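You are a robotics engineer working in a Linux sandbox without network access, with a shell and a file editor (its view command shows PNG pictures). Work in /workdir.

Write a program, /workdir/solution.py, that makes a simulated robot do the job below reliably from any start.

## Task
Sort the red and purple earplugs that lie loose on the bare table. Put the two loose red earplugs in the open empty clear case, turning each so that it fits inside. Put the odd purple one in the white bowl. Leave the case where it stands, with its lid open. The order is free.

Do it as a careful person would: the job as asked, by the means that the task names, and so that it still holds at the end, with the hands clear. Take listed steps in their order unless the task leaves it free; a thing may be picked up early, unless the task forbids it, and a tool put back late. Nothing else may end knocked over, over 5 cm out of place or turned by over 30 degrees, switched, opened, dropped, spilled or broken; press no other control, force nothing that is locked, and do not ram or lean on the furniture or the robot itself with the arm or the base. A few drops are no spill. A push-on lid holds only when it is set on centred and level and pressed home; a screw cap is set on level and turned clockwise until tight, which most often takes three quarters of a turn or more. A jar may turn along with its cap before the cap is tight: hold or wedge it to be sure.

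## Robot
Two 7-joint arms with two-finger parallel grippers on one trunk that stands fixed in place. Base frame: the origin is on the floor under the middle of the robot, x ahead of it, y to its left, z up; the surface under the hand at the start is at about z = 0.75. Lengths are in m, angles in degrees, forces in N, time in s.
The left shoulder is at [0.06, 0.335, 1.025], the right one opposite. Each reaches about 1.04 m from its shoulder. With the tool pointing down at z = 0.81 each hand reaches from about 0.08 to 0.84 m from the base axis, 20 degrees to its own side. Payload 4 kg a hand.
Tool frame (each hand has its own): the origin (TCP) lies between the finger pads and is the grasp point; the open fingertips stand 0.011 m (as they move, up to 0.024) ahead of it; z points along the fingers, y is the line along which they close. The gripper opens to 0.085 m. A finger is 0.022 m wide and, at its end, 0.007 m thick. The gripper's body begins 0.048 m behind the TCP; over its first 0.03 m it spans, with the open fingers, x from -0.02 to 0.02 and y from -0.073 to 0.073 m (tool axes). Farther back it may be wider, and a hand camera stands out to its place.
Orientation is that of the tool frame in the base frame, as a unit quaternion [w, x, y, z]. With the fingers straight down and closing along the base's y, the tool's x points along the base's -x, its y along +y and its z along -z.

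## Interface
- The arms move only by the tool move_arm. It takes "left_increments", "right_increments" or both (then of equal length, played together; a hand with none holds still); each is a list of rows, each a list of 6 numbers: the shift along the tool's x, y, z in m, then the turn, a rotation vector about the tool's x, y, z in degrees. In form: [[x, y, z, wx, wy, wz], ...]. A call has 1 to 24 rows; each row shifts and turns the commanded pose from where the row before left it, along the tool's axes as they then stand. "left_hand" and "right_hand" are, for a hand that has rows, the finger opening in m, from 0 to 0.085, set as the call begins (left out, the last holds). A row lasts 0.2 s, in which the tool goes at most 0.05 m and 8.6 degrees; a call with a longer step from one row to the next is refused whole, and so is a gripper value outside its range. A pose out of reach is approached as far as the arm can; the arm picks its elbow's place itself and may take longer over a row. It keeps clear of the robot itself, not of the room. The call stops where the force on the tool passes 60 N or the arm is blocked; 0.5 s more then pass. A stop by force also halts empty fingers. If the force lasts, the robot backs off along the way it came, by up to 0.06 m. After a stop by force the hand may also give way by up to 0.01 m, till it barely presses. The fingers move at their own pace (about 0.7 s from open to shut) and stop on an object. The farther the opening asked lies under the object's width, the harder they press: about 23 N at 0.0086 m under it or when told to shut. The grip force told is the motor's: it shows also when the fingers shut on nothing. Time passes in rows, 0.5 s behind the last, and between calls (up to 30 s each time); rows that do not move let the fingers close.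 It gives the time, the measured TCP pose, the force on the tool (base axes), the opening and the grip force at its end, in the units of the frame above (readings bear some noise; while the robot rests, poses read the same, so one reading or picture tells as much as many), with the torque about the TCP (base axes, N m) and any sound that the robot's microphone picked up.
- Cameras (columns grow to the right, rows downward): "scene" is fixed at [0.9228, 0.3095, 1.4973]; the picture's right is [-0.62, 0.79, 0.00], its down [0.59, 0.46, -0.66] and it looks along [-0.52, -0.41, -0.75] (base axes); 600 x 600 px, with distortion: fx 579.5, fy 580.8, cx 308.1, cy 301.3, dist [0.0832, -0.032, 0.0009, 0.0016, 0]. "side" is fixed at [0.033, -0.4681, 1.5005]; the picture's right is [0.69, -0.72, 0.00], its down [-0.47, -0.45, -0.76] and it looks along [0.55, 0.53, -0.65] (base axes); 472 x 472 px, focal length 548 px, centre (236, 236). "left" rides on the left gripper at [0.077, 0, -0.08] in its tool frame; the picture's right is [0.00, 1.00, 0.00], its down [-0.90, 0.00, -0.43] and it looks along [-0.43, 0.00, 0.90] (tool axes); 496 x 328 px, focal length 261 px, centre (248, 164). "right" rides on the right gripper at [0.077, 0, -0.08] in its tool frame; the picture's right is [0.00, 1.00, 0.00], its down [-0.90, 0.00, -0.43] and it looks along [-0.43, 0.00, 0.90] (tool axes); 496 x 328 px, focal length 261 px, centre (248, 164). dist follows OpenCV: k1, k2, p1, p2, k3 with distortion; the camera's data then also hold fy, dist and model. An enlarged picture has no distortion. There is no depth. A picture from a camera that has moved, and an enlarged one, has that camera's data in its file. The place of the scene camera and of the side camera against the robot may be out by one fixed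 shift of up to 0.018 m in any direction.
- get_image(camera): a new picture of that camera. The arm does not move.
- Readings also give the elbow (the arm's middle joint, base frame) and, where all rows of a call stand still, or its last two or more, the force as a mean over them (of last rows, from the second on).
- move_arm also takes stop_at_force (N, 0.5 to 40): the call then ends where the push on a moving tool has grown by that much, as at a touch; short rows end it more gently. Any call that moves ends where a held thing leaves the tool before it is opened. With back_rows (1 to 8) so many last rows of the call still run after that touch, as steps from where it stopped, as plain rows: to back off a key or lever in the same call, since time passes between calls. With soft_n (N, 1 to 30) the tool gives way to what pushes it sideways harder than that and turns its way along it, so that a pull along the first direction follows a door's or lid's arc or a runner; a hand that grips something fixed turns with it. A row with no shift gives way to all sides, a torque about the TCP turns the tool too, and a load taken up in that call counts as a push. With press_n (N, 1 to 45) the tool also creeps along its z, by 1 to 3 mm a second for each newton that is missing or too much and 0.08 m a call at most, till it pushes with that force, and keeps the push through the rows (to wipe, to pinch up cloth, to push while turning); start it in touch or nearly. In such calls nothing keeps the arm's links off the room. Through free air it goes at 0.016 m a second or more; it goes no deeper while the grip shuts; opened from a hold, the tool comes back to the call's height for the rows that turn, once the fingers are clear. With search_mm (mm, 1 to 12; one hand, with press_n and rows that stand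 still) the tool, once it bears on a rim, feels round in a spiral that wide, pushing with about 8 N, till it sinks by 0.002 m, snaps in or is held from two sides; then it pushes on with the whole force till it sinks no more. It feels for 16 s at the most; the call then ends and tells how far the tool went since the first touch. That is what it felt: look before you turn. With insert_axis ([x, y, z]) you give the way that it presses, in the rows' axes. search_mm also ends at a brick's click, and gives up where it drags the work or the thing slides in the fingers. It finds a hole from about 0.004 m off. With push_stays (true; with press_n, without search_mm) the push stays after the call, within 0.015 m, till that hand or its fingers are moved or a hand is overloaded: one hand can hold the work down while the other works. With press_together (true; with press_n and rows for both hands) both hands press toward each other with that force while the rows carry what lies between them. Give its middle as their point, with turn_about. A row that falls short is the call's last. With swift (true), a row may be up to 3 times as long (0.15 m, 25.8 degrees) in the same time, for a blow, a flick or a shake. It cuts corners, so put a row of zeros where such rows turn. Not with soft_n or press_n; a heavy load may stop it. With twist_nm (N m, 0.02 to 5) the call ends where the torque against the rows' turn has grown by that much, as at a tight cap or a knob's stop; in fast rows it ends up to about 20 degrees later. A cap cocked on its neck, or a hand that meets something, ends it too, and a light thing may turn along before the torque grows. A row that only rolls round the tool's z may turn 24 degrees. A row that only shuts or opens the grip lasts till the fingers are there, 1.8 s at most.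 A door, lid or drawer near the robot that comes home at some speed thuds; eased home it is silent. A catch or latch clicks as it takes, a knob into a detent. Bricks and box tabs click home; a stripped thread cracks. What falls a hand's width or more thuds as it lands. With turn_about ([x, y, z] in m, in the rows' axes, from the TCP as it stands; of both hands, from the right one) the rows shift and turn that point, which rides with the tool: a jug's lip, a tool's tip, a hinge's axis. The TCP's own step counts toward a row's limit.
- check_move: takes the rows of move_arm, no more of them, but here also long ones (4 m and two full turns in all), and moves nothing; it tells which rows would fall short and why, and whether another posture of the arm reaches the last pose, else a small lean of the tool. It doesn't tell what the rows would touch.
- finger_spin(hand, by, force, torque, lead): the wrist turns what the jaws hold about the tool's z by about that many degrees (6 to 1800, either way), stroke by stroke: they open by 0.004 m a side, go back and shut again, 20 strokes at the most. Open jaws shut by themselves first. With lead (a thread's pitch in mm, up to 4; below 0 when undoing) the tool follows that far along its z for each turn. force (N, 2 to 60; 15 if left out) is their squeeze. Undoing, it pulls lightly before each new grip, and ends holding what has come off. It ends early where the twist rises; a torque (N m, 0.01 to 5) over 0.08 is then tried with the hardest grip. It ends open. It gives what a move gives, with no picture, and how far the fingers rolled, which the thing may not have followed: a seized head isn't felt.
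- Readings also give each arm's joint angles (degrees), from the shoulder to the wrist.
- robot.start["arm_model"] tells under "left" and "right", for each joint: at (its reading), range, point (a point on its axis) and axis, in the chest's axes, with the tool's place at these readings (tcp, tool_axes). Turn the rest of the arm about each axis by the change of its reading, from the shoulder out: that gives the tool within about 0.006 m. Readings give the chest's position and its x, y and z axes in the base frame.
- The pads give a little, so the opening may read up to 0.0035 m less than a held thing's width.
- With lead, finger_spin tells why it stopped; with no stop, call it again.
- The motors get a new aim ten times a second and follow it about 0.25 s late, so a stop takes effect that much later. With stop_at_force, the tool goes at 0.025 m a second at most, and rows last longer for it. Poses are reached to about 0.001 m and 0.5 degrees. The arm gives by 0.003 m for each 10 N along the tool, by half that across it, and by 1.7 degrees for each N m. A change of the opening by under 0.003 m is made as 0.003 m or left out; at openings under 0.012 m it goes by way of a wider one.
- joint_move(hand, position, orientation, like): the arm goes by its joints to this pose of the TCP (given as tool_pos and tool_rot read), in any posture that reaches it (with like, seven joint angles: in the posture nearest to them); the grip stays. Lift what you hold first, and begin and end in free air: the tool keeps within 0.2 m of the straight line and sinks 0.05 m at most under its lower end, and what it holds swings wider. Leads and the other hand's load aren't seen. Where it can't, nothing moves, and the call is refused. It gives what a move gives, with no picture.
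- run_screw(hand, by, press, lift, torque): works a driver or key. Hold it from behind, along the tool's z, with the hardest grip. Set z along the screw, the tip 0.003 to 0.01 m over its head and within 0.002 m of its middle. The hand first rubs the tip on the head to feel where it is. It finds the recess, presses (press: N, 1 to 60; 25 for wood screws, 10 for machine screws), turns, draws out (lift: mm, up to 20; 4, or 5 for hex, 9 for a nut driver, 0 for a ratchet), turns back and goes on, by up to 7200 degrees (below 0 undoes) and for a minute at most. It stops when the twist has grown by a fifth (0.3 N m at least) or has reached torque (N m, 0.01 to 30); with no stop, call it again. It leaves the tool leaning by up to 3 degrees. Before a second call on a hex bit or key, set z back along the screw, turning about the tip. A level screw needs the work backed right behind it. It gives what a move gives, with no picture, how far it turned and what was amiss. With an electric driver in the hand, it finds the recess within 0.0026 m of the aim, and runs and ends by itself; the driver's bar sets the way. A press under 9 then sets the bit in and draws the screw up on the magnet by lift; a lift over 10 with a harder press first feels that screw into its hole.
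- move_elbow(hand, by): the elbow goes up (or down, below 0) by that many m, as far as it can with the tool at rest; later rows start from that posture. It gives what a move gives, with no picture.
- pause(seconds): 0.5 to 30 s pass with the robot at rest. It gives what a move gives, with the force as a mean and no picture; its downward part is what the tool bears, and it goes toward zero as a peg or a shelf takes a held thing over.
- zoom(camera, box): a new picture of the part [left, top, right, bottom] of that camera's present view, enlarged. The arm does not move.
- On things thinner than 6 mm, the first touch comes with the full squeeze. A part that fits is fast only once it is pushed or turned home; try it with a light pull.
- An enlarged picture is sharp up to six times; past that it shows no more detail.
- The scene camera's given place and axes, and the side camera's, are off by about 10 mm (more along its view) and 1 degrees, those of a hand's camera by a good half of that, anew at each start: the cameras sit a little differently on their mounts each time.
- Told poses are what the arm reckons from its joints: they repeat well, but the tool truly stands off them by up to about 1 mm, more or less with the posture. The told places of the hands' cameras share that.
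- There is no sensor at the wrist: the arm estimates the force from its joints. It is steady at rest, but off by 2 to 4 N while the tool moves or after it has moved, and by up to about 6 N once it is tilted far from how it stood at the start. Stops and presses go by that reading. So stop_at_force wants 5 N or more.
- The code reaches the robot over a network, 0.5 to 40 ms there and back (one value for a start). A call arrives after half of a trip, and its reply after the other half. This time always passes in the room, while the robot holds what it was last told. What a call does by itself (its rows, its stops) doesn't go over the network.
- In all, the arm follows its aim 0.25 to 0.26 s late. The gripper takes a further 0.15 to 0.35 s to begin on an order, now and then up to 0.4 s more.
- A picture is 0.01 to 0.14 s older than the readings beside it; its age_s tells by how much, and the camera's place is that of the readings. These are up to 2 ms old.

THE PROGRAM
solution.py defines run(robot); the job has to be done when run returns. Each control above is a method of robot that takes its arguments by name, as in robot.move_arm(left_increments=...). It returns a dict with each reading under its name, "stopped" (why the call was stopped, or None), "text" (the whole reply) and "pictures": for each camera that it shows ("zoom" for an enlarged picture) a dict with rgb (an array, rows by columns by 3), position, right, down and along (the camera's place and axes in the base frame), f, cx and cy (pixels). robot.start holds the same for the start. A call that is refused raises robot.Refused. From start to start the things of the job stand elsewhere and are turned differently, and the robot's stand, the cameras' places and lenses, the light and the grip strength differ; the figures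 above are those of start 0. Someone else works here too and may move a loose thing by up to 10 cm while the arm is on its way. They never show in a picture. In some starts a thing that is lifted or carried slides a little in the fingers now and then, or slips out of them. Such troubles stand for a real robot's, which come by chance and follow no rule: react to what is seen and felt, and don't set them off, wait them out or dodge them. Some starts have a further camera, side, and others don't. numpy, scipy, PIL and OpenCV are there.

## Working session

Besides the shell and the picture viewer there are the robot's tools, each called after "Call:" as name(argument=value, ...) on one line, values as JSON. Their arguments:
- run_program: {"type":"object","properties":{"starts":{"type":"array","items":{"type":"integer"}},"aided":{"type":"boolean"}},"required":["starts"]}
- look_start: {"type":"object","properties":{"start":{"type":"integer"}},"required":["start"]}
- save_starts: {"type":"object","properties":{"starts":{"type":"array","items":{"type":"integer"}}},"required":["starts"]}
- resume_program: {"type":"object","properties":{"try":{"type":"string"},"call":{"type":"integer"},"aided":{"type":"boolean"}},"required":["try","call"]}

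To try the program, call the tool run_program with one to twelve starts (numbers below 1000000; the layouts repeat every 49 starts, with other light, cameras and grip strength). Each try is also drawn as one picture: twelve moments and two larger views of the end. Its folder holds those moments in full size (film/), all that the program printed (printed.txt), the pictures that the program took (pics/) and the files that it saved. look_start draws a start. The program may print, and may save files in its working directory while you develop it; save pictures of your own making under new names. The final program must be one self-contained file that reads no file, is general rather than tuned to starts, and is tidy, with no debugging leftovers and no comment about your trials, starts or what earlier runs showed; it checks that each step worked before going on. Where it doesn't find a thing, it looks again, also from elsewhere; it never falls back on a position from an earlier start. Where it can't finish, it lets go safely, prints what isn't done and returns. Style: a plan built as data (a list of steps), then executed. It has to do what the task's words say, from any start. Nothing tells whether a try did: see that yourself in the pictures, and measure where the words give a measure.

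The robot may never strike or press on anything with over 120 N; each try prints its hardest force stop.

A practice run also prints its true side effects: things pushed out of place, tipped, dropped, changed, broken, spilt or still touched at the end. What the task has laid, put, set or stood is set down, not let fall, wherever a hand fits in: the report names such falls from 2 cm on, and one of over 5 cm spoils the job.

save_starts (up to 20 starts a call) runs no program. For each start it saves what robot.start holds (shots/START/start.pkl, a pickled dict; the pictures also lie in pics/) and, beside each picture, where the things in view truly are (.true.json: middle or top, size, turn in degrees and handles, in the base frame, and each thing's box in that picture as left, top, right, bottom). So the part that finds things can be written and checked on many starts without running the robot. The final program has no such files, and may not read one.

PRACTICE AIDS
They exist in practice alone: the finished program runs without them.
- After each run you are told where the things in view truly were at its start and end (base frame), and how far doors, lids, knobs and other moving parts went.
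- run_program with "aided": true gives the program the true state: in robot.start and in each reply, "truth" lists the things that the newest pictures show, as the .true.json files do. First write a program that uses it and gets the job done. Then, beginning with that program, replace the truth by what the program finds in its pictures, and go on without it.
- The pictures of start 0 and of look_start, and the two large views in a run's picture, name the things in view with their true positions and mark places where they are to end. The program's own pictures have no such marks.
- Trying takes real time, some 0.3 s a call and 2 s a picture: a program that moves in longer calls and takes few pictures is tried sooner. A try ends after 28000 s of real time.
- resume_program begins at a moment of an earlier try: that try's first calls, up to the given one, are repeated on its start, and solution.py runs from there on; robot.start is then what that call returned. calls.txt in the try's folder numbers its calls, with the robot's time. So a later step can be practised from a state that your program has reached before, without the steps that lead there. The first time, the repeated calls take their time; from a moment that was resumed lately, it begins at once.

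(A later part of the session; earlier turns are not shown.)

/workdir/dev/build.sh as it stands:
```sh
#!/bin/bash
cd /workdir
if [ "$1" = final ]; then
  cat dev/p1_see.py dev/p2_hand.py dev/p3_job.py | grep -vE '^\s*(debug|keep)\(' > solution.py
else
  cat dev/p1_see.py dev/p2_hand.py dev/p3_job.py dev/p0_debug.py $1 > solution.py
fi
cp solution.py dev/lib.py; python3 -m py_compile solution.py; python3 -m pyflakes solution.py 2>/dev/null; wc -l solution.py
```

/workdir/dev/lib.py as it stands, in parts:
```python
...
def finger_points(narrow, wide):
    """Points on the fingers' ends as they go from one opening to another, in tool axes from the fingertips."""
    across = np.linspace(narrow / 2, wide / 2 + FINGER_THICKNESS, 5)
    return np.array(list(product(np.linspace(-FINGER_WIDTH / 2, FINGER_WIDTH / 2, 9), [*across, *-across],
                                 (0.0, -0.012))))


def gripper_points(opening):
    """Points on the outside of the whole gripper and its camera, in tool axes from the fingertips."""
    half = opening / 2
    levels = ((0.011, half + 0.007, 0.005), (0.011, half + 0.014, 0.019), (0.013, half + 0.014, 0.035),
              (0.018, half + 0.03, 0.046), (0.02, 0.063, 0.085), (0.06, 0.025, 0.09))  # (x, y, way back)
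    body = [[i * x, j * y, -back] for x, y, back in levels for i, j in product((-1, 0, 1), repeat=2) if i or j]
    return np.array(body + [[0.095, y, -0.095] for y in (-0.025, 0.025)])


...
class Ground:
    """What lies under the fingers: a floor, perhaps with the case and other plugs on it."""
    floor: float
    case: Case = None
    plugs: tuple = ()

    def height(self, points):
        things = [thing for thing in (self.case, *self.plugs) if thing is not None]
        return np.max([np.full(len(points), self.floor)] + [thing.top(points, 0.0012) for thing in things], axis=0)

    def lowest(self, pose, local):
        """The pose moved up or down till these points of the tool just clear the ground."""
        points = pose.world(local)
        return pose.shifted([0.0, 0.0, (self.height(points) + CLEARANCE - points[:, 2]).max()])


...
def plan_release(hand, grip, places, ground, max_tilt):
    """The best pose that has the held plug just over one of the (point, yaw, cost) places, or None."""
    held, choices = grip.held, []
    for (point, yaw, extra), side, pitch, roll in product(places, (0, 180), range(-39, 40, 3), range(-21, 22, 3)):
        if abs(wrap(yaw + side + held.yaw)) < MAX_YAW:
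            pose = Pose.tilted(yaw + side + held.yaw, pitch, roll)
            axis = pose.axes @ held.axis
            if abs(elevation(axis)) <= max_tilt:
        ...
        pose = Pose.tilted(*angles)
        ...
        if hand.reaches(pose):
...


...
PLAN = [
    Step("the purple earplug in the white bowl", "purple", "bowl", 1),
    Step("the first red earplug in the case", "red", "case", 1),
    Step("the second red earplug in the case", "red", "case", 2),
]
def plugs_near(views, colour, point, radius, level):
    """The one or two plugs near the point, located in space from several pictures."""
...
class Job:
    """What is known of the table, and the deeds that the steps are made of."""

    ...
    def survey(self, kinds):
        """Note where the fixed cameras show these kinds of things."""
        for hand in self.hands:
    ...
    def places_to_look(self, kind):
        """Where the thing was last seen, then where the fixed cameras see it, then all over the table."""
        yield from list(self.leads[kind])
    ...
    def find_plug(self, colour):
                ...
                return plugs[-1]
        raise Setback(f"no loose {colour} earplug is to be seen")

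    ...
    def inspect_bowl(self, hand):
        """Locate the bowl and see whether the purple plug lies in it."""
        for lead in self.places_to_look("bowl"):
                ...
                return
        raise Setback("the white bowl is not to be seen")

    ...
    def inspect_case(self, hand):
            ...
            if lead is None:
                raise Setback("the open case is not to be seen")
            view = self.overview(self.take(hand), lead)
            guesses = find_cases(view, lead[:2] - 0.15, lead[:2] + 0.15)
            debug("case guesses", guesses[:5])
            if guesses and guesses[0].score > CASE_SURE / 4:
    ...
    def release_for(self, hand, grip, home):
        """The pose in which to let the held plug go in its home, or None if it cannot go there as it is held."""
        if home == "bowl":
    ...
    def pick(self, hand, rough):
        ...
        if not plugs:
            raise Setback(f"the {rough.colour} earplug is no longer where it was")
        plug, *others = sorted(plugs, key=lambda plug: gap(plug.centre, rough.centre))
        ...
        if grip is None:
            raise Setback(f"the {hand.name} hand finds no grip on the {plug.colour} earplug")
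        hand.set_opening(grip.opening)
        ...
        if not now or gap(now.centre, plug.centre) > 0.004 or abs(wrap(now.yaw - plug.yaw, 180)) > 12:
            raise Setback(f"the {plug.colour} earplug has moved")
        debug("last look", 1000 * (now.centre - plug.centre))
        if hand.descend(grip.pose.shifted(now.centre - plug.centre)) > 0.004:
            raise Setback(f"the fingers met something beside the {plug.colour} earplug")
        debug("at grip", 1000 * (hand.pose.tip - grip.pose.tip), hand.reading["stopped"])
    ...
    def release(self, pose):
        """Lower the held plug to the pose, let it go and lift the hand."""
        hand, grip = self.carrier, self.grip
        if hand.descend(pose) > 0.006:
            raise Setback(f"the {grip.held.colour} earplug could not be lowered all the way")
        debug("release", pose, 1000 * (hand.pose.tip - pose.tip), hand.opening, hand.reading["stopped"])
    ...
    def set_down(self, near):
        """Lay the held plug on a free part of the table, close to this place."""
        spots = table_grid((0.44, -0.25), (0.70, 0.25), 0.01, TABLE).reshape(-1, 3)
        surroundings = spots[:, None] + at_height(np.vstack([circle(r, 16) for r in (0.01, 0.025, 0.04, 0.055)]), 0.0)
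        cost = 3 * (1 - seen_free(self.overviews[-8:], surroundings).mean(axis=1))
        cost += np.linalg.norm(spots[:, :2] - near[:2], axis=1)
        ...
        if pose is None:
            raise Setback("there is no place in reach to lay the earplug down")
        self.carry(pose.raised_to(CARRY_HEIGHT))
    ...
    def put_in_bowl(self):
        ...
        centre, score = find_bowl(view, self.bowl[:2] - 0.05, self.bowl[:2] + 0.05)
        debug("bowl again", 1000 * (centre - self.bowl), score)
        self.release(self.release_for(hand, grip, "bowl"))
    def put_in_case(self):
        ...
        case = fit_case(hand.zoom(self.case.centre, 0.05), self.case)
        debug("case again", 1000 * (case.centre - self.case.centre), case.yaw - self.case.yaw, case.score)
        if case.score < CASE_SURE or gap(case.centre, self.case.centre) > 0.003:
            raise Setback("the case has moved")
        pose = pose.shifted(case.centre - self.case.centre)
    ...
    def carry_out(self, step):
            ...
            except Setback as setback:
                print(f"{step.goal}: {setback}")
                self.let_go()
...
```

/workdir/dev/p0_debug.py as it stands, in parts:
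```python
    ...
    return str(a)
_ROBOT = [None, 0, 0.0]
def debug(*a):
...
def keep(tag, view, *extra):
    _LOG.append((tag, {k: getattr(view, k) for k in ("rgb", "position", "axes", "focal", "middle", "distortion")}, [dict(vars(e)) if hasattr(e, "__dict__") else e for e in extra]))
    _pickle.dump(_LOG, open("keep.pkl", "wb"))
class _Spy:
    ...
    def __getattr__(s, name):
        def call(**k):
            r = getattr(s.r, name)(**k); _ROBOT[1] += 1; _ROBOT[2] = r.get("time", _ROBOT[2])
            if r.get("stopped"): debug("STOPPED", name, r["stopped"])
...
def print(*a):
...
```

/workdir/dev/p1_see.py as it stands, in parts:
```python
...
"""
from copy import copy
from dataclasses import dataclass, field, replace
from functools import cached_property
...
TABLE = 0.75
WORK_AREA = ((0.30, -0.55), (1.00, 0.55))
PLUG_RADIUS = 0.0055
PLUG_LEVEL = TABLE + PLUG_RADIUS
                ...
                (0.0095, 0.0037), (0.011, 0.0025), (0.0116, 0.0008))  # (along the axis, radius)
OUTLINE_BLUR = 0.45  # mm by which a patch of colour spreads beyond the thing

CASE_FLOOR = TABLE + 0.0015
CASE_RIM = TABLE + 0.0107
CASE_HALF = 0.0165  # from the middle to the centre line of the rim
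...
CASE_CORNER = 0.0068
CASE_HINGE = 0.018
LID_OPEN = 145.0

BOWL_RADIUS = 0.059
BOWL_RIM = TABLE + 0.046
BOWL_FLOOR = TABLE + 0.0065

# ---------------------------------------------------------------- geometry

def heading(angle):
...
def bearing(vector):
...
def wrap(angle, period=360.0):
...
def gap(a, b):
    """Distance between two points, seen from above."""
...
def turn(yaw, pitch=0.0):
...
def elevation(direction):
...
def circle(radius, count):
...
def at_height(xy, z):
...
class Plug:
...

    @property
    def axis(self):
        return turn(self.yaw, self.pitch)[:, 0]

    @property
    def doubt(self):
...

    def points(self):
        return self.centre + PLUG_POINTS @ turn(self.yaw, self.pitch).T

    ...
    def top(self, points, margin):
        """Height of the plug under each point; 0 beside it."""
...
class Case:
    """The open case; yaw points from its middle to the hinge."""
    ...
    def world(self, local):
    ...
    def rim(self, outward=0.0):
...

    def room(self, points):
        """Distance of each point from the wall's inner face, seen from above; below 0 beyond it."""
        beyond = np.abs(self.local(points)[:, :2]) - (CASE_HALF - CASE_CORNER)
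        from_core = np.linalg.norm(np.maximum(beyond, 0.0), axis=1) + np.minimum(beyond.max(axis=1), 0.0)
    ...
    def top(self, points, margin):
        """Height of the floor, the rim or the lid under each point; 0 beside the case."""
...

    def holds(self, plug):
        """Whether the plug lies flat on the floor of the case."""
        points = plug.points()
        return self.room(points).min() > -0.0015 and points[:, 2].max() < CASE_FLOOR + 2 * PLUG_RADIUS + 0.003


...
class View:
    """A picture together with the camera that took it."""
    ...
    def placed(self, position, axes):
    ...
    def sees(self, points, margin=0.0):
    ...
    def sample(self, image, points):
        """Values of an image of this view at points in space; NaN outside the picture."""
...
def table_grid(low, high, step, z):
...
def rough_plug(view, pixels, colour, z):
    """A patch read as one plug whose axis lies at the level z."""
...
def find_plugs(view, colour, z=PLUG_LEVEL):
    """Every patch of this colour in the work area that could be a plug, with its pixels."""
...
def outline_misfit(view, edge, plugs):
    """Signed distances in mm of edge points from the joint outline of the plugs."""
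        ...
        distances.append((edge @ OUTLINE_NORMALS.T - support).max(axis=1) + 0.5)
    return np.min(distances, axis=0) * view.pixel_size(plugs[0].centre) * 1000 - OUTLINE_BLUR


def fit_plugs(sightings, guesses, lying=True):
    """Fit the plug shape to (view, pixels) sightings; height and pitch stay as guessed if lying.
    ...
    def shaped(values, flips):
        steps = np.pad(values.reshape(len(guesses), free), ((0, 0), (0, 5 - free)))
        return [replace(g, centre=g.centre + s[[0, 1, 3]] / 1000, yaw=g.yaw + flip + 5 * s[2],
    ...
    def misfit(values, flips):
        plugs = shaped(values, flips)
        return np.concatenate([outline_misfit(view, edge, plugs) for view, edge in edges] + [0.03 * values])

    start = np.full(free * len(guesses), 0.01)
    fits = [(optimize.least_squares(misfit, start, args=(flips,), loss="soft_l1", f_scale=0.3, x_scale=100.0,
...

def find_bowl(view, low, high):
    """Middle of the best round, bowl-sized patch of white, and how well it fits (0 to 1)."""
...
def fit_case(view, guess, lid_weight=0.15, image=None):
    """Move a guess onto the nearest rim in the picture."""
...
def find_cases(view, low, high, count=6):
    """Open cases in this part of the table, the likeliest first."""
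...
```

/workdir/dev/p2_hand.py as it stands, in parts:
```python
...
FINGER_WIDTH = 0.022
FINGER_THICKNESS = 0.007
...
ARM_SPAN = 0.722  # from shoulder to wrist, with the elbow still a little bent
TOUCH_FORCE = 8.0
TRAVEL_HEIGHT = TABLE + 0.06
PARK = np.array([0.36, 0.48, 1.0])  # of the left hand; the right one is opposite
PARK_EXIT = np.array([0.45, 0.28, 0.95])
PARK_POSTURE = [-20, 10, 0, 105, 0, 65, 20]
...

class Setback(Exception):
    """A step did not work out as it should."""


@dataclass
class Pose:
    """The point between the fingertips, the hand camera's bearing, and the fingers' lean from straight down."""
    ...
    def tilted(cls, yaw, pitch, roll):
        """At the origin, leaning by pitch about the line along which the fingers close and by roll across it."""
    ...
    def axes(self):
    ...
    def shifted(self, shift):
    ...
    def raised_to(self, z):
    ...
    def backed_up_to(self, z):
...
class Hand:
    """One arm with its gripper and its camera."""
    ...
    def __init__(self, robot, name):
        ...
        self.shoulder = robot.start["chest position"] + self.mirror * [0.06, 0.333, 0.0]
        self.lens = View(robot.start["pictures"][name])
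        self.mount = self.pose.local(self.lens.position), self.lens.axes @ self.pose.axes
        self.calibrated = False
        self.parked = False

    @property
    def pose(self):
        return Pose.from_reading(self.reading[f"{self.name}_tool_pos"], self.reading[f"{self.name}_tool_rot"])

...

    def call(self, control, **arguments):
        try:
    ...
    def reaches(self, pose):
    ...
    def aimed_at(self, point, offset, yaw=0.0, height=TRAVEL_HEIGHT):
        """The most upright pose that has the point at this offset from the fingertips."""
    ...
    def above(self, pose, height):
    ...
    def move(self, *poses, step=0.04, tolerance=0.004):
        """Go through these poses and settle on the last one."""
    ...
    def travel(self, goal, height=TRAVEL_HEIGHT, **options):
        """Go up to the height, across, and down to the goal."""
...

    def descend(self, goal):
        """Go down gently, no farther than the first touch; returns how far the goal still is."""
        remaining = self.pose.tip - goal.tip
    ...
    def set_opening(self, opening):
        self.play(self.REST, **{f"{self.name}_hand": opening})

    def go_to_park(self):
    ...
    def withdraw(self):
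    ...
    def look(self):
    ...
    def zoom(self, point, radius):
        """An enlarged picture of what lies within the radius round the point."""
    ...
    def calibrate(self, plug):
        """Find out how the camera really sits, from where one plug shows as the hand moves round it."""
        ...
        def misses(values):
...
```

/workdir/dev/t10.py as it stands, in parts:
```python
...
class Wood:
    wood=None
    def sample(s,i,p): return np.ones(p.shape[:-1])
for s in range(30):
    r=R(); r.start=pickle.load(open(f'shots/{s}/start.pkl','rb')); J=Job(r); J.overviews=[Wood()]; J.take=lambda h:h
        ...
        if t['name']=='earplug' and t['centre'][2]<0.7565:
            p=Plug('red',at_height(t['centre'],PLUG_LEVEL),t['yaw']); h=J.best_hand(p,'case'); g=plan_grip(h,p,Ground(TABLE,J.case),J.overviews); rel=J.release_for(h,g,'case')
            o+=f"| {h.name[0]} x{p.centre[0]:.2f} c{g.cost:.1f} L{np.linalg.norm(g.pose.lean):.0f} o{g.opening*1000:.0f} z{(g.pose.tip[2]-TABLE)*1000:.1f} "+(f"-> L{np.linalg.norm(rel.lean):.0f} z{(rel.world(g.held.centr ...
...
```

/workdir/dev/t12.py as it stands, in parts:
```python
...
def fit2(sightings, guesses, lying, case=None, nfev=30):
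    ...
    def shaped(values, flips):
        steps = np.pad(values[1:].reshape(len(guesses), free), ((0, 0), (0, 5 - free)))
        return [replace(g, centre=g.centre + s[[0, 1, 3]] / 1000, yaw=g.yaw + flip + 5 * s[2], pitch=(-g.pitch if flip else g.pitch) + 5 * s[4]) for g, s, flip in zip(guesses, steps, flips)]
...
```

```bash
cd /workdir && mkdir -p dev/old && cp dev/p?_*.py dev/old/ && python3 - <<'E'
import re
p=open('dev/p1_see.py').read()
def sub(a,b,cnt=1):
    global p
    assert p.count(a)>=1,a
    p=p.replace(a,b)
sub('''from copy import copy
''','''from contextlib import suppress
from copy import copy
''')
sub('''OUTLINE_BLUR = 0.45  # mm by which a patch of colour spreads beyond the thing
''','''OUTLINE_BLUR = 0.45  # mm by which a patch of colour spreads beyond the thing, in a picture of usual sharpness
''')
sub('''LID_OPEN = 145.0
''','''LID_OPEN = 145.0
PACKED_LEVEL = CASE_FLOOR + PLUG_RADIUS
PACKED_TOP = PACKED_LEVEL + PLUG_RADIUS
''')
sub('''    def points(self):
        return self.centre''','''    def lying_at(self, level):
        return replace(self, centre=at_height(self.centre, level), pitch=0.0)

    def points(self):
        return self.centre''')
sub('''    def room(self, points):
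        """Distance of each point from the wall's inner face, seen from above; below 0 beyond it."""
''','''    def inward(self, point):
        """The level direction that leads from the wall nearest to the point into the case."""
        local = self.local(point)[:2]
        core = CASE_HALF - CASE_CORNER
        return at_height(heading(self.yaw + bearing(np.clip(local, -core, core) - 1.001 * local)), 0.0)

    def room(self, points):
        """Distance of each point from the wall's inner face, seen from above; below 0 beyond it."""
''')
sub('''    def holds(self, plug):
        """Whether the plug lies flat on the floor of the case."""
        points = plug.points()
        return self.room(points).min() > -0.0015 and points[:, 2].max() < CASE_FLOOR + 2 * PLUG_RADIUS + 0.003
''','''    def holds(self, plug, tolerance):
        """Whether the plug lies within the walls and stands no higher than one flat on the floor."""
        points = plug.points()
        return self.room(points).min() > -0.002 and points[:, 2].max() < PACKED_TOP + tolerance
''')
sub('''        steps = np.pad(values.reshape(len(guesses), free), ((0, 0), (0, 5 - free)))''','''        steps = np.pad(values[1:].reshape(len(guesses), free), ((0, 0), (0, 5 - free)))''')
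sub('''        plugs = shaped(values, flips)
        return np.concatenate([outline_misfit(view, edge, plugs) for view, edge in edges] + [0.03 * values])

    start = np.full(free * len(guesses), 0.01)''','''        plugs, blur = shaped(values, flips), OUTLINE_BLUR + 0.1 * values[0]
        return np.concatenate([outline_misfit(view, edge, plugs) - blur for view, edge in edges] + [0.03 * values])

    start = np.full(1 + free * len(guesses), 0.01)''')
sub(''' * 1000 - OUTLINE_BLUR
''',''' * 1000
''')
sub('''def find_bowl(view, low, high):''','''def plugs_near(views, colour, point, radius):
    """The one or two plugs near the point, located in space from several pictures."""
    patches = [find_plugs(view, colour, point[2]) for view in views]
    seeds = [plug.centre for found in patches for plug, _ in found if gap(plug.centre, point) < radius]
    if not seeds:
        return []
    patches = [[(plug, pixels) for plug, pixels in found if any(gap(plug.centre, seed) < 0.015 for seed in seeds)]
               for found in patches]
    if not all(patches):
        raise Setback(f"the {colour} earplug does not show in every picture")
    sightings = [(view, np.vstack([pixels for _, pixels in found])) for view, found in zip(views, patches)]
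    sizes = [sum(plug.size for plug, _ in found) for found in patches]
    view, pixels = sightings[int(np.argmax(sizes))]
    splits = [[pixels]]
    if max(sizes) > 1.55:
        sides = [(pixels - pixels.mean(axis=0)) @ heading(angle) > 0 for angle in (0, 45, 90, 135)]
        splits = [[pixels[side], pixels[~side]] for side in sides]
    fits = [fit_plugs(sightings, [rough_plug(view, part, colour, point[2]) for part in split]) for split in splits]
    plugs, misfit = fit_plugs(sightings, min(fits, key=lambda fit: fit[1])[0], lying=False)
    debug("plugs", colour, np.round(sizes, 2), "misfit", round(misfit, 2), plugs, "top", [round(1000 * (q.points()[:, 2].max() - PACKED_TOP), 1) for q in plugs])
    if misfit > 0.7:
        raise Setback(f"the {colour} earplug does not show clearly")
    return plugs


def find_bowl(view, low, high):''')
sub('''# ---------------------------------------------------------------- geometry
''','''class Setback(Exception):
    """A step did not work out as it should."""


# ---------------------------------------------------------------- geometry
''')
open('dev/p1_see.py','w').write(p)

p=open('dev/p2_hand.py').read()
sub('''class Setback(Exception):
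    """A step did not work out as it should."""


''','')
sub('''TOUCH_FORCE = 8.0
''','''TOUCH_FORCE = 8.0
SQUEEZE = 0.007  # the opening asked for a plug that is held by its sides
CLOSING_STEP = 0.0032
''')
sub('''        self.parked = False

    @property
    def pose''','''        self.parked = False
        self.asked = self.opening

    @property
    def pose''')
sub('''    def call(self, control''','''    @property
    def holding(self):
        return self.reading[f"{self.name}_grip_force"] > 1.0 or self.opening > self.asked + 0.001

    def call(self, control''')
sub('''        """Go down gently, no farther than the first touch; returns how far the goal still is."""''','''        """Go gently, no farther than the first firm touch; returns how far the goal still is."""''')
sub('def descend(','def ease_to(')
sub('''        self.play(self.REST, **{f"{self.name}_hand": opening})
''','''        self.asked = float(opening)
        self.play(self.REST, **{f"{self.name}_hand": self.asked})

    def close_on(self, width):
        """Close step by step on a thing of about this width, till it is held lightly."""
        for opening in (*np.arange(width - CLOSING_STEP, SQUEEZE + CLOSING_STEP, -CLOSING_STEP), SQUEEZE):
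            self.set_opening(opening)
            debug("shut", opening, self.opening, self.reading[self.name + "_grip_force"])
            if self.holding:
                return
''')
open('dev/p2_hand.py','w').write(p)
E
cat > dev/p3_job.py <<'E'


# ---------------------------------------------------------------- planning grips, releases and pushes

MAX_YAW = 105.0
GRIP_PLAY = (0.011, 0.0045)  # by which the fingers open wider than the plug: as a rule, and in a tight place
RELEASE_PLAY = 0.008
CLEARANCE = 0.0017
SLOT_OFFSET = 0.0075


def finger_points(narrow, wide, backs=(0.0, 0.006, 0.012)):
    """Points on the fingers' ends as they go from one opening to another, in tool axes from the fingertips."""
    across = np.linspace(narrow / 2, wide / 2 + FINGER_THICKNESS, 5)
    return np.array([[x, side * y, -back] for x in np.linspace(-FINGER_WIDTH / 2, FINGER_WIDTH / 2, 9)
                     for side, y, back in product((-1, 1), across, backs)])


def gripper_points(opening):
    """Points on the outside of the whole gripper and its camera, in tool axes from the fingertips."""
    half = opening / 2
    levels = ((0.011, half + 0.007, 0.005), (0.011, half + 0.014, 0.019), (0.013, half + 0.014, 0.035),
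              (0.018, half + 0.03, 0.046), (0.02, 0.063, 0.085), (0.06, 0.025, 0.09))  # (x, y, way back)
    body = [[i * x, j * y, -back] for x, y, back in levels for i, j in product((-1, 0, 1), repeat=2) if i or j]
    return np.array(body + [[0.095, y, -0.095] for y in (-0.025, 0.025)])


def foremost(points, direction):
    """The middle of those points that lie farthest in the direction."""
    reach = points @ direction
    return points[reach > reach.max() - 0.001].mean(axis=0)


@dataclass
class Ground:
    """What lies under the fingers: a floor, perhaps with the case and other plugs on it."""
    floor: float
    case: Case = None
    plugs: tuple = ()

    def height(self, points):
        things = [thing for thing in (self.case, *self.plugs) if thing is not None]
        return np.max([np.full(len(points), self.floor)] + [thing.top(points, 0.0012) for thing in things], axis=0)

    def lowest(self, pose, local):
        """The pose moved up or down till these points of the tool just clear the ground."""
        points = pose.world(local)
        return pose.shifted([0.0, 0.0, (self.height(points) + CLEARANCE - points[:, 2]).max()])


@dataclass
class Grip:
    pose: Pose
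    width: float  # of the plug, along the line in which the fingers close
    opening: float
    held: Plug  # in tool axes from the fingertips
    square: bool  # whether the plug will lie neatly along the pads
    cost: float


def seen_free(views, points):
    """Whether the newest picture that shows a point has bare table right behind it."""
    free = np.zeros(points.shape[:-1], bool)
    for view in views:
        free = np.where(view.sees(points), view.sample(view.wood, points) > 0.5, free)
    return free


def grip_choices():
    """(cost, yaw from the plug's axis, pitch, roll, play) of the ways to take a plug, the plainest first."""
    skews = [(skew, (skew / 10) ** 2) for skew in range(-21, 22, 7)]
    skews += [(skew, 12 + abs(skew - 90) / 6) for skew in range(36, 145, 9)]
    return sorted((cost + abs(pitch) / 10 + (roll / 4) ** 2 + 4 * tight, skew + side, pitch, roll, play)
                  for (skew, cost), side, pitch, roll, (tight, play)
                  in product(skews, (0, 180), range(-42, 43, 3), range(-9, 10, 3), enumerate(GRIP_PLAY)))


def plan_grip(hand, plug, ground, views, misses=()):
    """The best grip on the plug for this hand, or None; grips like the poses that missed are a last resort."""
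    best, points = None, plug.points()
    for base_cost, twist, pitch, roll, play in grip_choices():
        if best and best.cost <= base_cost:
            break
        aim = Pose.tilted(plug.yaw + twist, pitch, roll).shifted(plug.centre)
        if abs(aim.yaw) > MAX_YAW or not hand.reaches(aim):
            continue
        base_cost += 20 * sum(gap(miss.tip, aim.tip) < 0.012 and abs(wrap(miss.yaw - aim.yaw, 180)) < 25
                              for miss in misses)
        square = abs(wrap(twist, 180)) < 25
        width = np.ptp(points @ aim.axes[:, 1])
        fingers = finger_points(SQUEEZE, width + play)
        for slide in (0.0, -0.004, 0.004, -0.008, 0.008):
            pose = ground.lowest(aim.shifted(at_height(slide * heading(aim.yaw), 0.0)), fingers)
            x, _, z = pose.local(plug.spine()).T
            cover = np.clip(-z / 0.0035, 0.0, 1.0) * np.clip((FINGER_WIDTH / 2 - np.abs(x)) / 0.002, 0.0, 1.0)
            hold = cover.mean() if square else cover.min()
            if hold < 0.15 or not hand.reaches(pose):
                continue
            body = pose.world(gripper_points(width + play))
            risk = np.clip((BOWL_RIM + 0.004 - body[:, 2]) / 0.02, 0.0, 1.0) * ~seen_free(views, body)
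            cost = base_cost + abs(aim.yaw) / 90 + 5 * (1 - hold) + 100 * abs(slide) + 0.3 * risk.sum()
            if best is None or cost < best.cost:
                axis = plug.axis @ pose.axes * [1, not square, 1]
                held = Plug(plug.colour, pose.local(plug.centre) * [1, 0, 1], bearing(axis), elevation(axis))
                best = Grip(pose, 2 * PLUG_RADIUS if square else width, width + play, held, square, cost)
    return best


def plan_release(hand, grip, places, ground, max_tilt=90, max_lean=45):
    """The best pose that has the held plug just over one of the (point, yaw, cost) places, or None."""
    held, choices = grip.held, []
    for (point, yaw, extra), side, pitch, roll in product(places, (0, 180), range(-39, 40, 3), range(-21, 22, 3)):
        if abs(wrap(yaw + side + held.yaw)) < MAX_YAW and np.hypot(pitch, roll) < max_lean:
            pose = Pose.tilted(yaw + side + held.yaw, pitch, roll)
            axis = pose.axes @ held.axis
            if abs(elevation(axis)) <= max_tilt:
                cost = extra + abs(pitch) / 15 + abs(roll) / 8 + abs(elevation(axis)) / 6 + abs(pose.yaw) / 180
                choices.append((cost, point, pose.yaw + wrap(yaw - bearing(axis), 180), pitch, roll))
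    fingers = finger_points(SQUEEZE, grip.width - 0.002 + RELEASE_PLAY)
    for _, point, *angles in sorted(choices, key=lambda choice: choice[0]):
        pose = Pose.tilted(*angles)
        pose = ground.lowest(pose.shifted(point - pose.axes @ held.centre), fingers)
        pose = pose.shifted([0.0, 0.0, max(0.0, ground.floor + CLEARANCE - pose.world(held.points())[:, 2].min())])
        if hand.reaches(pose):
            return pose
    return None


def plan_push(hand, spot, shift, ground):
    """The pose that has the leading edge of the shut fingers at the spot, as low as a level push by shift allows."""
    fingers, ends = finger_points(0.0, 0.0), finger_points(0.0, 0.0, backs=[0.0])
    lead = shift / max(np.linalg.norm(shift), 1e-6) - [0.0, 0.0, 1.0]
    choices = []
    for side, pitch, roll in product((0, 90, 180, 270), range(-36, 37, 4), range(-28, 29, 4)):
        pose = Pose.tilted(ground.case.yaw + side, pitch, roll)
        edge = foremost(pose.world(ends), lead)
        pose = pose.shifted(spot - edge)
        pose = ground.lowest(pose, np.vstack([fingers + share * shift @ pose.axes for share in (0.0, 0.5, 1.0)]))
        if abs(pose.yaw) < MAX_YAW and hand.reaches(pose):
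            choices.append((1000 * (pose.tip + edge)[2] + np.hypot(pitch, roll) / 10 + abs(pose.yaw) / 90, pose))
    if not choices:
        raise Setback(f"the {hand.name} hand cannot reach into the case")
    return min(choices, key=lambda choice: choice[0])[1]


def free_slots(case, packed):
    """(point, yaw, cost) of the places in the case where the next plug fits best, and the play that it has there."""
    if not packed:
        return [(case.centre + at_height(side * SLOT_OFFSET * heading(case.yaw + twist + 90), 0.0),
                 case.yaw + twist, twist / 90) for twist in (0, 90) for side in (-1, 1)], CLEARANCE
    outline = np.array([[x, y, 0.0] for x in (-0.0116, 0.0116) for y in (-PLUG_RADIUS, PLUG_RADIUS)])
    neighbour = packed[0].spine()[:, :2]
    slots = []
    for twist, along, aside in product(range(-20, 21, 4), np.arange(-3, 4) / 1000, np.arange(-20, 21) / 2000):
        yaw = packed[0].yaw + twist
        point = case.centre + turn(yaw) @ [along, aside, 0.0]
        spine = point[:2] + np.linspace(-0.009, 0.009, 7)[:, None] * heading(yaw)
        between = np.linalg.norm(spine[:, None] - neighbour, axis=2).min() - 2 * PLUG_RADIUS
        to_wall = case.room(point + outline @ turn(yaw).T).min()
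        play = min(between, to_wall)
        slots.append((play + 0.1 * (between + to_wall) - 0.02 * abs(along), point, yaw, play))
    _, point, yaw, play = max(slots, key=lambda slot: slot[0])
    debug("slot", 1000 * play, 1000 * case.local(point)[:2], wrap(yaw - case.yaw, 180))
    return [(point, yaw, 0.0)], play


# ---------------------------------------------------------------- the job

DEEDS = 20  # at most, for one step
OVERVIEW = (0.04, 0.0, 0.19)  # where a thing lies from the fingertips, for a wide look
CLOSE_UP = (0.015, 0.0, 0.06)  # and for a close one
CLOSE_YAWS = ((-45, 45), (-20, 65), (-65, 20))  # after each setback the next pair is taken
SWEEP = ((0.52, 0.0), (0.74, 0.0), (0.74, 0.28), (0.52, 0.28), (0.52, -0.25), (0.74, -0.25),
         (0.88, -0.12), (0.88, 0.15), (0.40, 0.15), (0.40, -0.15), (0.62, 0.45))
LOOKING_OPENING = 0.022
CARRY_HEIGHT = TABLE + 0.05
OVER_BOWL = BOWL_RIM + 0.01
HANDOVER = np.array([0.54, 0.0])  # in easy reach of both hands
CASE_SURE = 0.07
BOWL_SURE = 0.3


@dataclass
class Step:
    goal: str
    colour: str
    home: str
    count: int  # of plugs in this colour that lie in the home after the step


PLAN = [
    Step("the purple earplug in the white bowl", "purple", "bowl", 1),
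    Step("the first red earplug in the case", "red", "case", 1),
    Step("the second red earplug in the case", "red", "case", 2),
    Step("the purple earplug still in the white bowl", "purple", "bowl", 1),
]


class Job:
    """What is known of the table, and the deeds that the steps are made of."""

    def __init__(self, robot):
        self.robot = robot
        self.hands = [Hand(robot, "left"), Hand(robot, "right")]
        self.overviews = []
        self.leads = {"red": [], "purple": [], "case": [], "bowl": []}  # where to look first
        self.case = self.bowl = None
        self.inspector = {}  # the hand that last looked into each home
        self.checked = set()  # homes that have been looked into since anything happened to them
        self.at_home = {"case": [], "bowl": []}  # plugs last seen lying in their home
        self.astray = []  # red plugs on or against the case
        self.slots, self.play = [], CLEARANCE
        self.carrier = self.grip = None
        self.misses = []  # poses in which a grip failed
        self.setbacks = self.pushes = self.repackings = 0

    # -- finding things

    def take(self, hand):
        for other in self.hands:
            if other is not hand:
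                other.withdraw()
        return hand

    def handiest(self, point):
        return self.take(min(self.hands, key=lambda hand: gap(hand.shoulder, point) + 0.12 * hand.parked))

    def overview(self, hand, point):
        hand.travel(hand.aimed_at(at_height(point, TABLE), OVERVIEW), tolerance=0.01)
        self.overviews.append(hand.look())
        return self.overviews[-1]

    def loose_plugs(self, view, colour):
        return [plug for plug, _ in find_plugs(view, colour) if plug.doubt < 2
                and all(gap(plug.centre, packed.centre) > 0.02 for packed in self.at_home["case"])]

    def survey(self, kinds):
        """Note where the fixed cameras show these kinds of things."""
        for hand in self.hands:
            hand.withdraw()
        views = [View(self.robot.get_image(camera=camera)["pictures"][camera])
                 for camera in ("scene", "side") if camera in self.robot.start["pictures"]]
        for kind in kinds:
            self.leads[kind] = []
            for view in views:
                if kind == "case":
                    places = [case.centre for case in find_cases(view, *WORK_AREA)[:6]]
                elif kind == "bowl":
                    places = [find_bowl(view, *WORK_AREA)[0]]
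                else:
                    places = [plug.centre for plug in sorted(self.loose_plugs(view, kind), key=lambda p: p.doubt)]
                for place in places:
                    if all(gap(place, lead) > 0.05 for lead in self.leads[kind]):
                        self.leads[kind].append(place)
        debug("leads", self.leads)

    def places_to_look(self, kind):
        """Where the thing was last seen, then where the fixed cameras see it, then all over the table."""
        yield from list(self.leads[kind])
        self.survey([kind])
        yield from list(self.leads[kind])
        yield from (at_height(place, TABLE) for place in SWEEP)

    def remember(self, kind, place):
        self.leads[kind] = [place] + [lead for lead in self.leads[kind] if gap(lead, place) > 0.03]

    def forget(self, kind, place):
        self.leads[kind] = [lead for lead in self.leads[kind] if gap(lead, place) > 0.03]

    def find_plug(self, colour):
        for lead in self.places_to_look(colour):
            plugs = self.loose_plugs(self.overview(self.handiest(lead), lead), colour)
            self.forget(colour, lead)
            if plugs:
                plugs.sort(key=lambda plug: plug.doubt + 5 * gap(plug.centre, lead), reverse=True)
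                for plug in plugs:
                    self.remember(colour, plug.centre)
                debug("found", plugs)
                return plugs[-1]
        raise Setback(f"no loose {colour} earplug is to be seen")

    def close_looks(self, hand, point, radius):
        views = []
        for yaw in CLOSE_YAWS[self.setbacks % len(CLOSE_YAWS)]:
            hand.travel(hand.aimed_at(point, CLOSE_UP, yaw))
            views.append(hand.zoom(point, radius))
        return views

    def inspect_bowl(self, hand):
        """Locate the bowl and see whether the purple plug lies in it."""
        for lead in self.places_to_look("bowl"):
            view = self.overview(self.take(hand), lead)
            centre, score = find_bowl(view, lead[:2] - 0.15, lead[:2] + 0.15)
            if score > BOWL_SURE / 2 and gap(centre, lead) > 0.05:
                view = self.overview(hand, centre)
                centre, score = find_bowl(view, centre[:2] - 0.05, centre[:2] + 0.05)
            debug("bowl", centre, score)
            if score > BOWL_SURE:
                self.bowl = centre
                self.remember("bowl", centre)
                self.at_home["bowl"] = [plug for plug, _ in find_plugs(view, "purple", BOWL_FLOOR + PLUG_RADIUS)
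                                        if gap(plug.centre, centre) < BOWL_RADIUS - 0.015
                                        and plug.doubt < 2 and plug.bare < 0.3]
                debug("in bowl", self.at_home["bowl"], [q.bare for q in self.at_home["bowl"]])
                return
        raise Setback("the white bowl is not to be seen")

    def case_near(self, hand, point):
        """The case, if two close pictures show it at the point, and those pictures lined up on its rim."""
        views = self.close_looks(hand, at_height(point, CASE_RIM), 0.05)
        guesses = [case for view in views for case in find_cases(view, point[:2] - 0.02, point[:2] + 0.02, 3)]
        if not guesses:
            return None
        pairs = [[fit_case(view, guess, 1.0) for view in views] for guess in guesses]
        guess = max(pairs, key=lambda pair: pair[0].score + pair[1].score)[0]
        a, b = fits = [fit_case(view, guess) for view in views]
        debug("case", a, b, sorted({round(p[0].score + p[1].score, 2) for p in pairs})[-4:])
        if min(a.score, b.score) < CASE_SURE or gap(a.centre, b.centre) > 0.003:
            return None
        case = Case((a.centre + b.centre) / 2, (a.yaw + b.yaw) / 2, min(a.score, b.score))
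        return case, [view.placed(case.world(fit.local(view.position)), view.axes @ turn(fit.yaw - case.yaw))
                      for view, fit in zip(views, fits)]

    def inspect_case(self, hand):
        """Locate the case and see which red plugs lie in it or have caught on it."""
        found = self.case and self.case_near(self.take(hand), self.case.centre)
        places = self.places_to_look("case")
        while not found:
            lead = next(places, None)
            if lead is None:
                raise Setback("the open case is not to be seen")
            guesses = find_cases(self.overview(self.take(hand), lead), lead[:2] - 0.15, lead[:2] + 0.15)
            debug("case guesses", guesses[:3])
            if guesses and guesses[0].score > CASE_SURE / 4:
                found = self.case_near(hand, guesses[0].centre)
        self.case, views = found
        self.remember("case", self.case.centre)
        keep("case", views[0], self.case)
        keep("case", views[1], self.case)
        plugs = plugs_near(views, "red", at_height(self.case.centre, PACKED_LEVEL), 0.032)
        tolerance = 0.005 if self.pushes else 0.0033  # the fingers have just been down to the level of a flat plug
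        self.at_home["case"] = [plug.lying_at(PACKED_LEVEL) for plug in plugs if self.case.holds(plug, tolerance)]
        self.astray = [plug for plug in plugs if not self.case.holds(plug, tolerance)]
        self.forget("red", self.case.centre)
        if len(self.at_home["case"]) < 2:
            self.slots, self.play = free_slots(self.case, self.at_home["case"])

    def inspect(self, hand, home):
        self.inspector[home] = hand
        {"bowl": self.inspect_bowl, "case": self.inspect_case}[home](hand)
        self.checked.add(home)

    # -- handling a plug

    def release_for(self, hand, grip, home):
        """The pose in which to let the held plug go in its home, or None if it cannot go there as it is held."""
        if not self.leads[home]:
            return None
        place = self.leads[home][0]
        if home == "bowl":
            yaw = bearing(place - hand.shoulder) - grip.held.yaw
            return plan_release(hand, grip, [(place, yaw, 0.0)], Ground(BOWL_FLOOR + 0.002), max_lean=28)
        if not grip.square:
            return None
        case = self.case or Case(place, 0.0)
        slots = self.slots or free_slots(case, [])[0]
        return plan_release(hand, grip, slots, Ground(CASE_FLOOR, case, self.at_home["case"]), max_tilt=16)

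    def best_hand(self, plug, home):
        """The hand that grips the plug best, and whether it can take it home without setting it down."""
        choices = []
        for hand in self.hands:
            grip = plan_grip(hand, plug, Ground(TABLE), self.overviews[-1:], self.misses)
            release = grip and self.release_for(hand, grip, home)
            cost = ((grip.cost if grip else 100 + gap(hand.shoulder, plug.centre))
                    + (np.linalg.norm(release.lean) / 6 if release else 8)
                    + (0.0 if hand.calibrated else 1.5 + 20 * plug.doubt) + 0.5 * hand.parked)
            choices.append((cost, hand, release is not None))
        _, hand, direct = min(choices, key=lambda choice: choice[0])
        return self.take(hand), direct

    def measure(self, hand, rough):
        """The plug as close pictures show it, and the other plugs round it."""
        seen = [plug for plug, _ in find_plugs(self.overview(hand, rough.centre), rough.colour, rough.centre[2])]
        rough = min((plug for plug in seen if plug.doubt < 2), key=lambda plug: gap(plug.centre, rough.centre),
                    default=rough)
        views = self.close_looks(hand, rough.centre, 0.04)
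        plugs = [plug.lying_at(PLUG_LEVEL) if plug.points()[:, 2].max() < PLUG_LEVEL + PLUG_RADIUS + 0.003 else plug
                 for plug in plugs_near(views, rough.colour, rough.centre, 0.025)]
        if not plugs:
            raise Setback(f"the {rough.colour} earplug is no longer where it was")
        plug, *others = sorted(plugs, key=lambda plug: gap(plug.centre, rough.centre))
        strangers = [plug for plug, _ in find_plugs(views[0], "purple" if plug.colour == "red" else "red")]
        return plug, others, strangers

    def pick(self, hand, plug, others=(), strangers=()):
        """Grip the measured plug and lift it."""
        self.remember(plug.colour, plug.centre)
        ground = Ground(max(TABLE, plug.points()[:, 2].min() - 0.001), self.case, (*others, *strangers))
        grip = plan_grip(hand, plug, ground, self.overviews[-1:], self.misses)
        debug("grip", grip, "plug", plug)
        if grip is None:
            raise Setback(f"the {hand.name} hand finds no grip on the {plug.colour} earplug")
        hand.set_opening(grip.opening)
        hand.travel(grip.pose.backed_up_to(max(CARRY_HEIGHT, grip.pose.tip[2] + 0.035)))
        view = hand.zoom(plug.centre, 0.03)
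        patches = [pixels for seen, pixels in find_plugs(view, plug.colour, plug.centre[2])
                   if gap(seen.centre, plug.centre) < 0.02]
        now = patches and fit_plugs([(view, np.vstack(patches))], [plug, *others])[0][0]
        if not now or gap(now.centre, plug.centre) > 0.004 or abs(wrap(now.yaw - plug.yaw, 180)) > 12:
            raise Setback(f"the {plug.colour} earplug has moved")
        debug("last look", 1000 * (now.centre - plug.centre))
        if hand.ease_to(grip.pose.shifted(now.centre - plug.centre)) > 0.004:
            self.misses.append(grip.pose)
            raise Setback(f"the fingers met something beside the {plug.colour} earplug")
        debug("at grip", 1000 * (hand.pose.tip - grip.pose.tip), hand.reading["stopped"])
        hand.close_on(grip.width)
        if not hand.holding:
            self.misses.append(grip.pose)
            raise Setback(f"the fingers closed beside the {plug.colour} earplug")
        self.carrier, self.grip = hand, grip
        self.forget(plug.colour, plug.centre)
        hand.move(hand.above(hand.pose, max(CARRY_HEIGHT, hand.pose.tip[2] + 0.015)), step=0.015)
        keep("lifted", hand.zoom(hand.pose.tip, 0.025), hand.pose, grip.held)
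        self.check_grip()

    def check_grip(self):
        if not self.carrier.holding:
            raise Setback(f"the {self.grip.held.colour} earplug has left the fingers")

    def carry(self, goal):
        """Take the held plug to the goal, low over the table."""
        hand = self.carrier
        way = np.linspace(hand.pose.tip, goal.tip, 30)
        past_bowl = any(gap(point, bowl) < BOWL_RADIUS + 0.04 for point in way for bowl in self.leads["bowl"][:1])
        hand.travel(goal, OVER_BOWL if past_bowl else CARRY_HEIGHT, step=0.025)
        self.check_grip()

    def release(self, pose):
        """Lower the held plug to the pose, let it go and lift the hand."""
        hand, grip = self.carrier, self.grip
        if hand.ease_to(pose) > 0.01:
            raise Setback(f"the {grip.held.colour} earplug could not be lowered all the way")
        debug("release", pose, 1000 * (hand.pose.tip - pose.tip), hand.opening, hand.reading["stopped"])
        self.open_hand()

    def open_hand(self):
        hand, held = self.carrier, self.grip.held
        self.remember(held.colour, at_height(hand.pose.world(held.centre), PLUG_LEVEL))
        self.carrier = self.grip = None
        hand.set_opening(hand.opening + RELEASE_PLAY)
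        hand.move(hand.above(hand.pose, max(TRAVEL_HEIGHT, hand.pose.tip[2])), step=0.012)

    def set_down(self, near):
        """Lay the held plug on a free part of the table, close to this place."""
        spots = table_grid((0.44, -0.25), (0.70, 0.25), 0.01, TABLE).reshape(-1, 3)
        surroundings = spots[:, None] + at_height(np.vstack([circle(r, 16) for r in (0.01, 0.025, 0.04, 0.055)]), 0.0)
        cost = 3 * (1 - np.max([seen_free([view], surroundings) for view in self.overviews[-8:]], axis=0).mean(axis=1))
        cost += np.linalg.norm(spots[:, :2] - near[:2], axis=1)
        for home, distance in (("case", 0.1), ("bowl", 0.12)):
            distance += 0.0 if home in self.checked else 0.07
            cost += sum(np.linalg.norm(spots[:, :2] - lead[:2], axis=1) < distance for lead in self.leads[home][:1])
        places = [(spots[cost.argmin()], yaw - self.grip.held.yaw, 0.0) for yaw in (-30, 0, 30)]
        pose = plan_release(self.carrier, self.grip, places, Ground(TABLE))
        if pose is None:
            raise Setback("there is no place in reach to lay the earplug down")
        self.carry(pose.raised_to(CARRY_HEIGHT))
        self.release(pose)

    def put_in_bowl(self, pose):
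        self.carry(pose.raised_to(OVER_BOWL))
        centre, score = find_bowl(self.carrier.look(), self.bowl[:2] - 0.05, self.bowl[:2] + 0.05)
        debug("bowl again", 1000 * (centre - self.bowl), score)
        if score < BOWL_SURE or gap(centre, self.bowl) > 0.01:
            raise Setback("the bowl has moved")
        self.release(pose)

    def put_in_case(self, pose):
        hand = self.carrier
        self.carry(pose.backed_up_to(CARRY_HEIGHT).shifted(-0.02 * pose.axes[:, 0] * [1, 1, 0]))
        case = fit_case(hand.zoom(self.case.centre, 0.05), self.case)
        debug("case again", 1000 * (case.centre - self.case.centre), case.yaw - self.case.yaw, case.score)
        if case.score < CASE_SURE or gap(case.centre, self.case.centre) > 0.003:
            raise Setback("the case has moved")
        keep("carried", hand.zoom(hand.pose.tip, 0.025), hand.pose, self.grip.held)
        correction = case.centre - self.case.centre
        hand.move(pose.shifted(correction + [0.0, 0.0, 0.014]), step=0.015)
        self.check_grip()
        keep("held", hand.zoom(hand.pose.tip, 0.025), hand.pose, self.grip.held)
        self.pushes = 0
        self.release(pose.shifted(correction))

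    def bring_home(self, home):
        """Put the held plug in its home or, if it cannot go there as it is held, where it can be taken better."""
        pose = self.release_for(self.carrier, self.grip, home) if home in self.checked else None
        if pose is None:
            self.set_down(HANDOVER)
            return
        self.checked.discard(home)
        {"bowl": self.put_in_bowl, "case": self.put_in_case}[home](pose)

    def press_home(self, hand, plug):
        """With shut fingers, push a plug that has caught on the case's wall inward, then press it down."""
        points = plug.points()
        room = self.case.room(points)
        pushes, moved = [], np.zeros(3)
        if room.min() < 0.002:
            way = self.case.inward(points[room.argmin()])
            moved = way * (0.0035 - room.min())
            pushes.append((foremost(points, -way) - 0.002 * way, moved + 0.002 * way))
        pushes.append(((points[points[:, 2].argmax()] + plug.centre) / 2 + moved, np.zeros(3)))
        hand.set_opening(0.0)
        for spot, shift in pushes:
            pose = plan_push(hand, spot, shift, Ground(PACKED_TOP + 0.0003 - CLEARANCE, self.case))
            hand.travel(pose.shifted([0.0, 0.0, 0.015]), CARRY_HEIGHT, tolerance=0.0015)
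            short = hand.ease_to(pose)
            if shift.any() and short < 0.003:
                hand.ease_to(hand.pose.shifted(shift))
            debug("push", pose, 1000 * shift, 1000 * short, hand.reading["stopped"])
            hand.move(hand.above(hand.pose, CARRY_HEIGHT), step=0.012)

    def tidy_case(self):
        """Get a plug that is astray at the case, or that leaves no room for the other one, to lie right."""
        hand = self.take(self.inspector["case"])
        plug, *others = sorted(self.astray, key=lambda plug: -plug.centre[2]) + self.at_home["case"]
        sunk = self.case.room(plug.centre[None])[0] > 0 and plug.centre[2] < CASE_RIM + 0.003
        if self.astray and sunk and self.pushes < 3:
            self.checked.discard("case")
            self.pushes += 1
            self.press_home(hand, plug)
            return
        if not self.astray:
            self.repackings += 1
            self.at_home["case"], self.slots = [], []
        self.pushes = 0
        self.pick(hand, plug, others)
        self.checked.discard("case")
        self.set_down(self.case.centre)

    def let_go(self):
        """Free the hand after a setback: lay the plug on a free spot or, failing that, right under the hand."""
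        hand = self.carrier
        if hand is None:
            return
        with suppress(Setback):
            hand.play(hand.REST)
            if hand.holding:
                self.set_down(hand.pose.tip)
        with suppress(Setback):
            if self.carrier and hand.holding:
                hand.ease_to(Ground(TABLE, self.case).lowest(hand.pose, finger_points(SQUEEZE, self.grip.opening)))
            if self.carrier:
                self.open_hand()

    # -- carrying out the plan

    def is_done(self, step):
        return step.home in self.checked and len(self.at_home[step.home]) >= step.count

    def fetch(self, step):
        rough = self.find_plug(step.colour)
        hand, direct = self.best_hand(rough, step.home)
        if not hand.calibrated:
            hand.calibrate(rough)
        if step.home not in self.checked and (direct or not self.leads[step.home]):
            self.inspect(hand, step.home)
        hand.set_opening(LOOKING_OPENING)
        self.pick(hand, *self.measure(self.take(hand), rough))
        self.bring_home(step.home)

    def advance(self, step):
        """Do the deed that comes next on the way to the step's goal."""
        if step.home in self.inspector and step.home not in self.checked:
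            self.inspect(self.inspector[step.home], step.home)
        elif step.home == "case" and (self.astray or self.play < -0.002 and self.repackings < 2):
            self.tidy_case()
        else:
            self.fetch(step)

    def carry_out(self, step):
        self.checked.intersection_update([step.home])
        for _ in range(DEEDS):
            if self.is_done(step):
                break
            try:
                self.advance(step)
            except Setback as setback:
                print(f"{step.goal}: {setback}")
                self.setbacks += 1
                self.checked.discard(step.home)
                self.let_go()
        return self.is_done(step)

    def begin(self):
        for hand in self.hands:
            with suppress(Setback):
                hand.go_to_park()
                hand.set_opening(LOOKING_OPENING)
        with suppress(Setback):
            self.survey(self.leads)

    def finish(self):
        self.let_go()
        for hand in self.hands * 2:
            with suppress(Setback):
                hand.withdraw()


def run(robot):
    job = Job(robot)
    job.begin()
    done = []
    try:
        for step in PLAN:
            if job.carry_out(step):
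                done.append(step)
    finally:
        job.finish()
        for step in PLAN:
            print(f"{'done' if step in done else 'NOT DONE'}: {step.goal}")
E
python3 - <<'E'
p=open('/workdir/dev/p0_debug.py').read()
p=p.replace('_ROBOT = [None, 0, 0.0]','_ROBOT = [None, 0, 0.0, None]')
p=p.replace('''for e in extra]))''','''for e in extra] + [_ROBOT[3]]))''')
p=p.replace('''_ROBOT[2] = r.get("time", _ROBOT[2])''','''_ROBOT[2] = r.get("time", _ROBOT[2]); _ROBOT[3] = r.get("truth")''')
open('/workdir/dev/p0_debug.py','w').write(p)
E
dev/build.sh; timeout 900 python3 - <<'E'
import re
s=open('/workdir/dev/t10.py').read()
s=s.replace("h=J.best_hand(p,'case')","h,_=J.best_hand(p,'case')").replace("    def sample(s,i,p)","    def sees(s,p): return np.ones(p.shape[:-1],bool)\n    def sample(s,i,p)").replace("for s in range(30):","for s in map(int,sys.argv[1:]):")
open('/workdir/dev/t10.py','w').write(s)
E
python3 dev/t10.py 3 7 10 13 17 21 24
```

```text
1358 solution.py
 3 | l x0.52 c1.1 L0 o22 z1.7 -> L0 z9 | l x0.84 c4.3 L12 o23 z4.0 -> L12 z9 | l x0.68 c0.7 L0 o22 z1.7 -> L0 z9  6.1
 7 | r x0.80 c7.4 L24 o23 z6.2 -> L24 z9 | l x0.84 c7.3 L27 o22 z6.7 -> L27 z9 | l x0.54 c0.3 L0 o22 z1.7 -> L3 z10  7.7
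10 | r x0.85 c8.4 L30 o23 z7.2 -> L30 z9 | l x0.80 c7.0 L7 o23 z4.2 -> L3 z7 | l x0.63 c0.9 L0 o22 z1.7 -> L3 z10  7.8
13 | r x0.83 c8.9 L39 o22 z8.6 -> L39 z9 | l x0.73 c0.4 L0 o22 z1.7 -> L0 z9 | l x0.54 c0.2 L0 o22 z1.7 -> L0 z9  5.8
17 | l x0.86 c7.6 L33 o22 z7.7 -> L33 z9 | l x0.51 c1.1 L0 o22 z1.7 -> L0 z9 | l x0.48 c0.4 L0 o22 z1.7 -> L0 z9  4.6
21 | r x0.88 c10.8 L39 o25 z8.6 -> L39 z9 | l x0.67 c1.0 L0 o22 z1.7 -> L3 z10 | l x0.68 c0.4 L0 o22 z1.7 -> L3 z10  6.4
24 | l x0.58 c1.0 L0 o22 z1.7 -> L0 z9 | l x0.88 c16.6 L24 o34 z6.2 -> STAGE | l x0.60 c0.6 L0 o22 z1.7 -> L0 z9  6.6
```

```bash
cd /workdir && python3 - <<'E'
p=open('dev/p3_job.py').read()
def sub(a,b):
    global p
    assert p.count(a)>=1,a
    p=p.replace(a,b)
sub('''def seen_free(views, points):
    """Whether the newest picture that shows a point has bare table right behind it."""
    free = np.zeros(points.shape[:-1], bool)
    for view in views:
        free = np.where(view.sees(points), view.sample(view.wood, points) > 0.5, free)
    return free
''','''def seen_free(views, points):
    """Whether some picture shows bare table right behind each point."""
    return np.any([view.sample(view.wood, points) > 0.5 for view in views], axis=0)
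''')
sub('''np.max([seen_free([view], surroundings) for view in self.overviews[-8:]], axis=0).mean(axis=1))''','''seen_free(self.overviews[-8:], surroundings).mean(axis=1))''')
sub('''        for home, distance in (("case", 0.1), ("bowl", 0.12)):
            distance += 0.0 if home in self.checked else 0.07
            cost += sum(np.linalg.norm(spots[:, :2] - lead[:2], axis=1) < distance for lead in self.leads[home][:1])
''','''        for lead in self.leads["case"][:1] + self.leads["bowl"][:1]:
            cost += 8 * np.maximum(KEEP_AWAY - np.linalg.norm(spots[:, :2] - lead[:2], axis=1), 0.0)
''')
sub('''CASE_SURE = 0.07
''','''KEEP_AWAY = 0.16  # from the case and the bowl, when a plug is laid on the table
CASE_SURE = 0.07
''')
open('dev/p3_job.py','w').write(p)
E
dev/build.sh
```

```text
1355 solution.py
```

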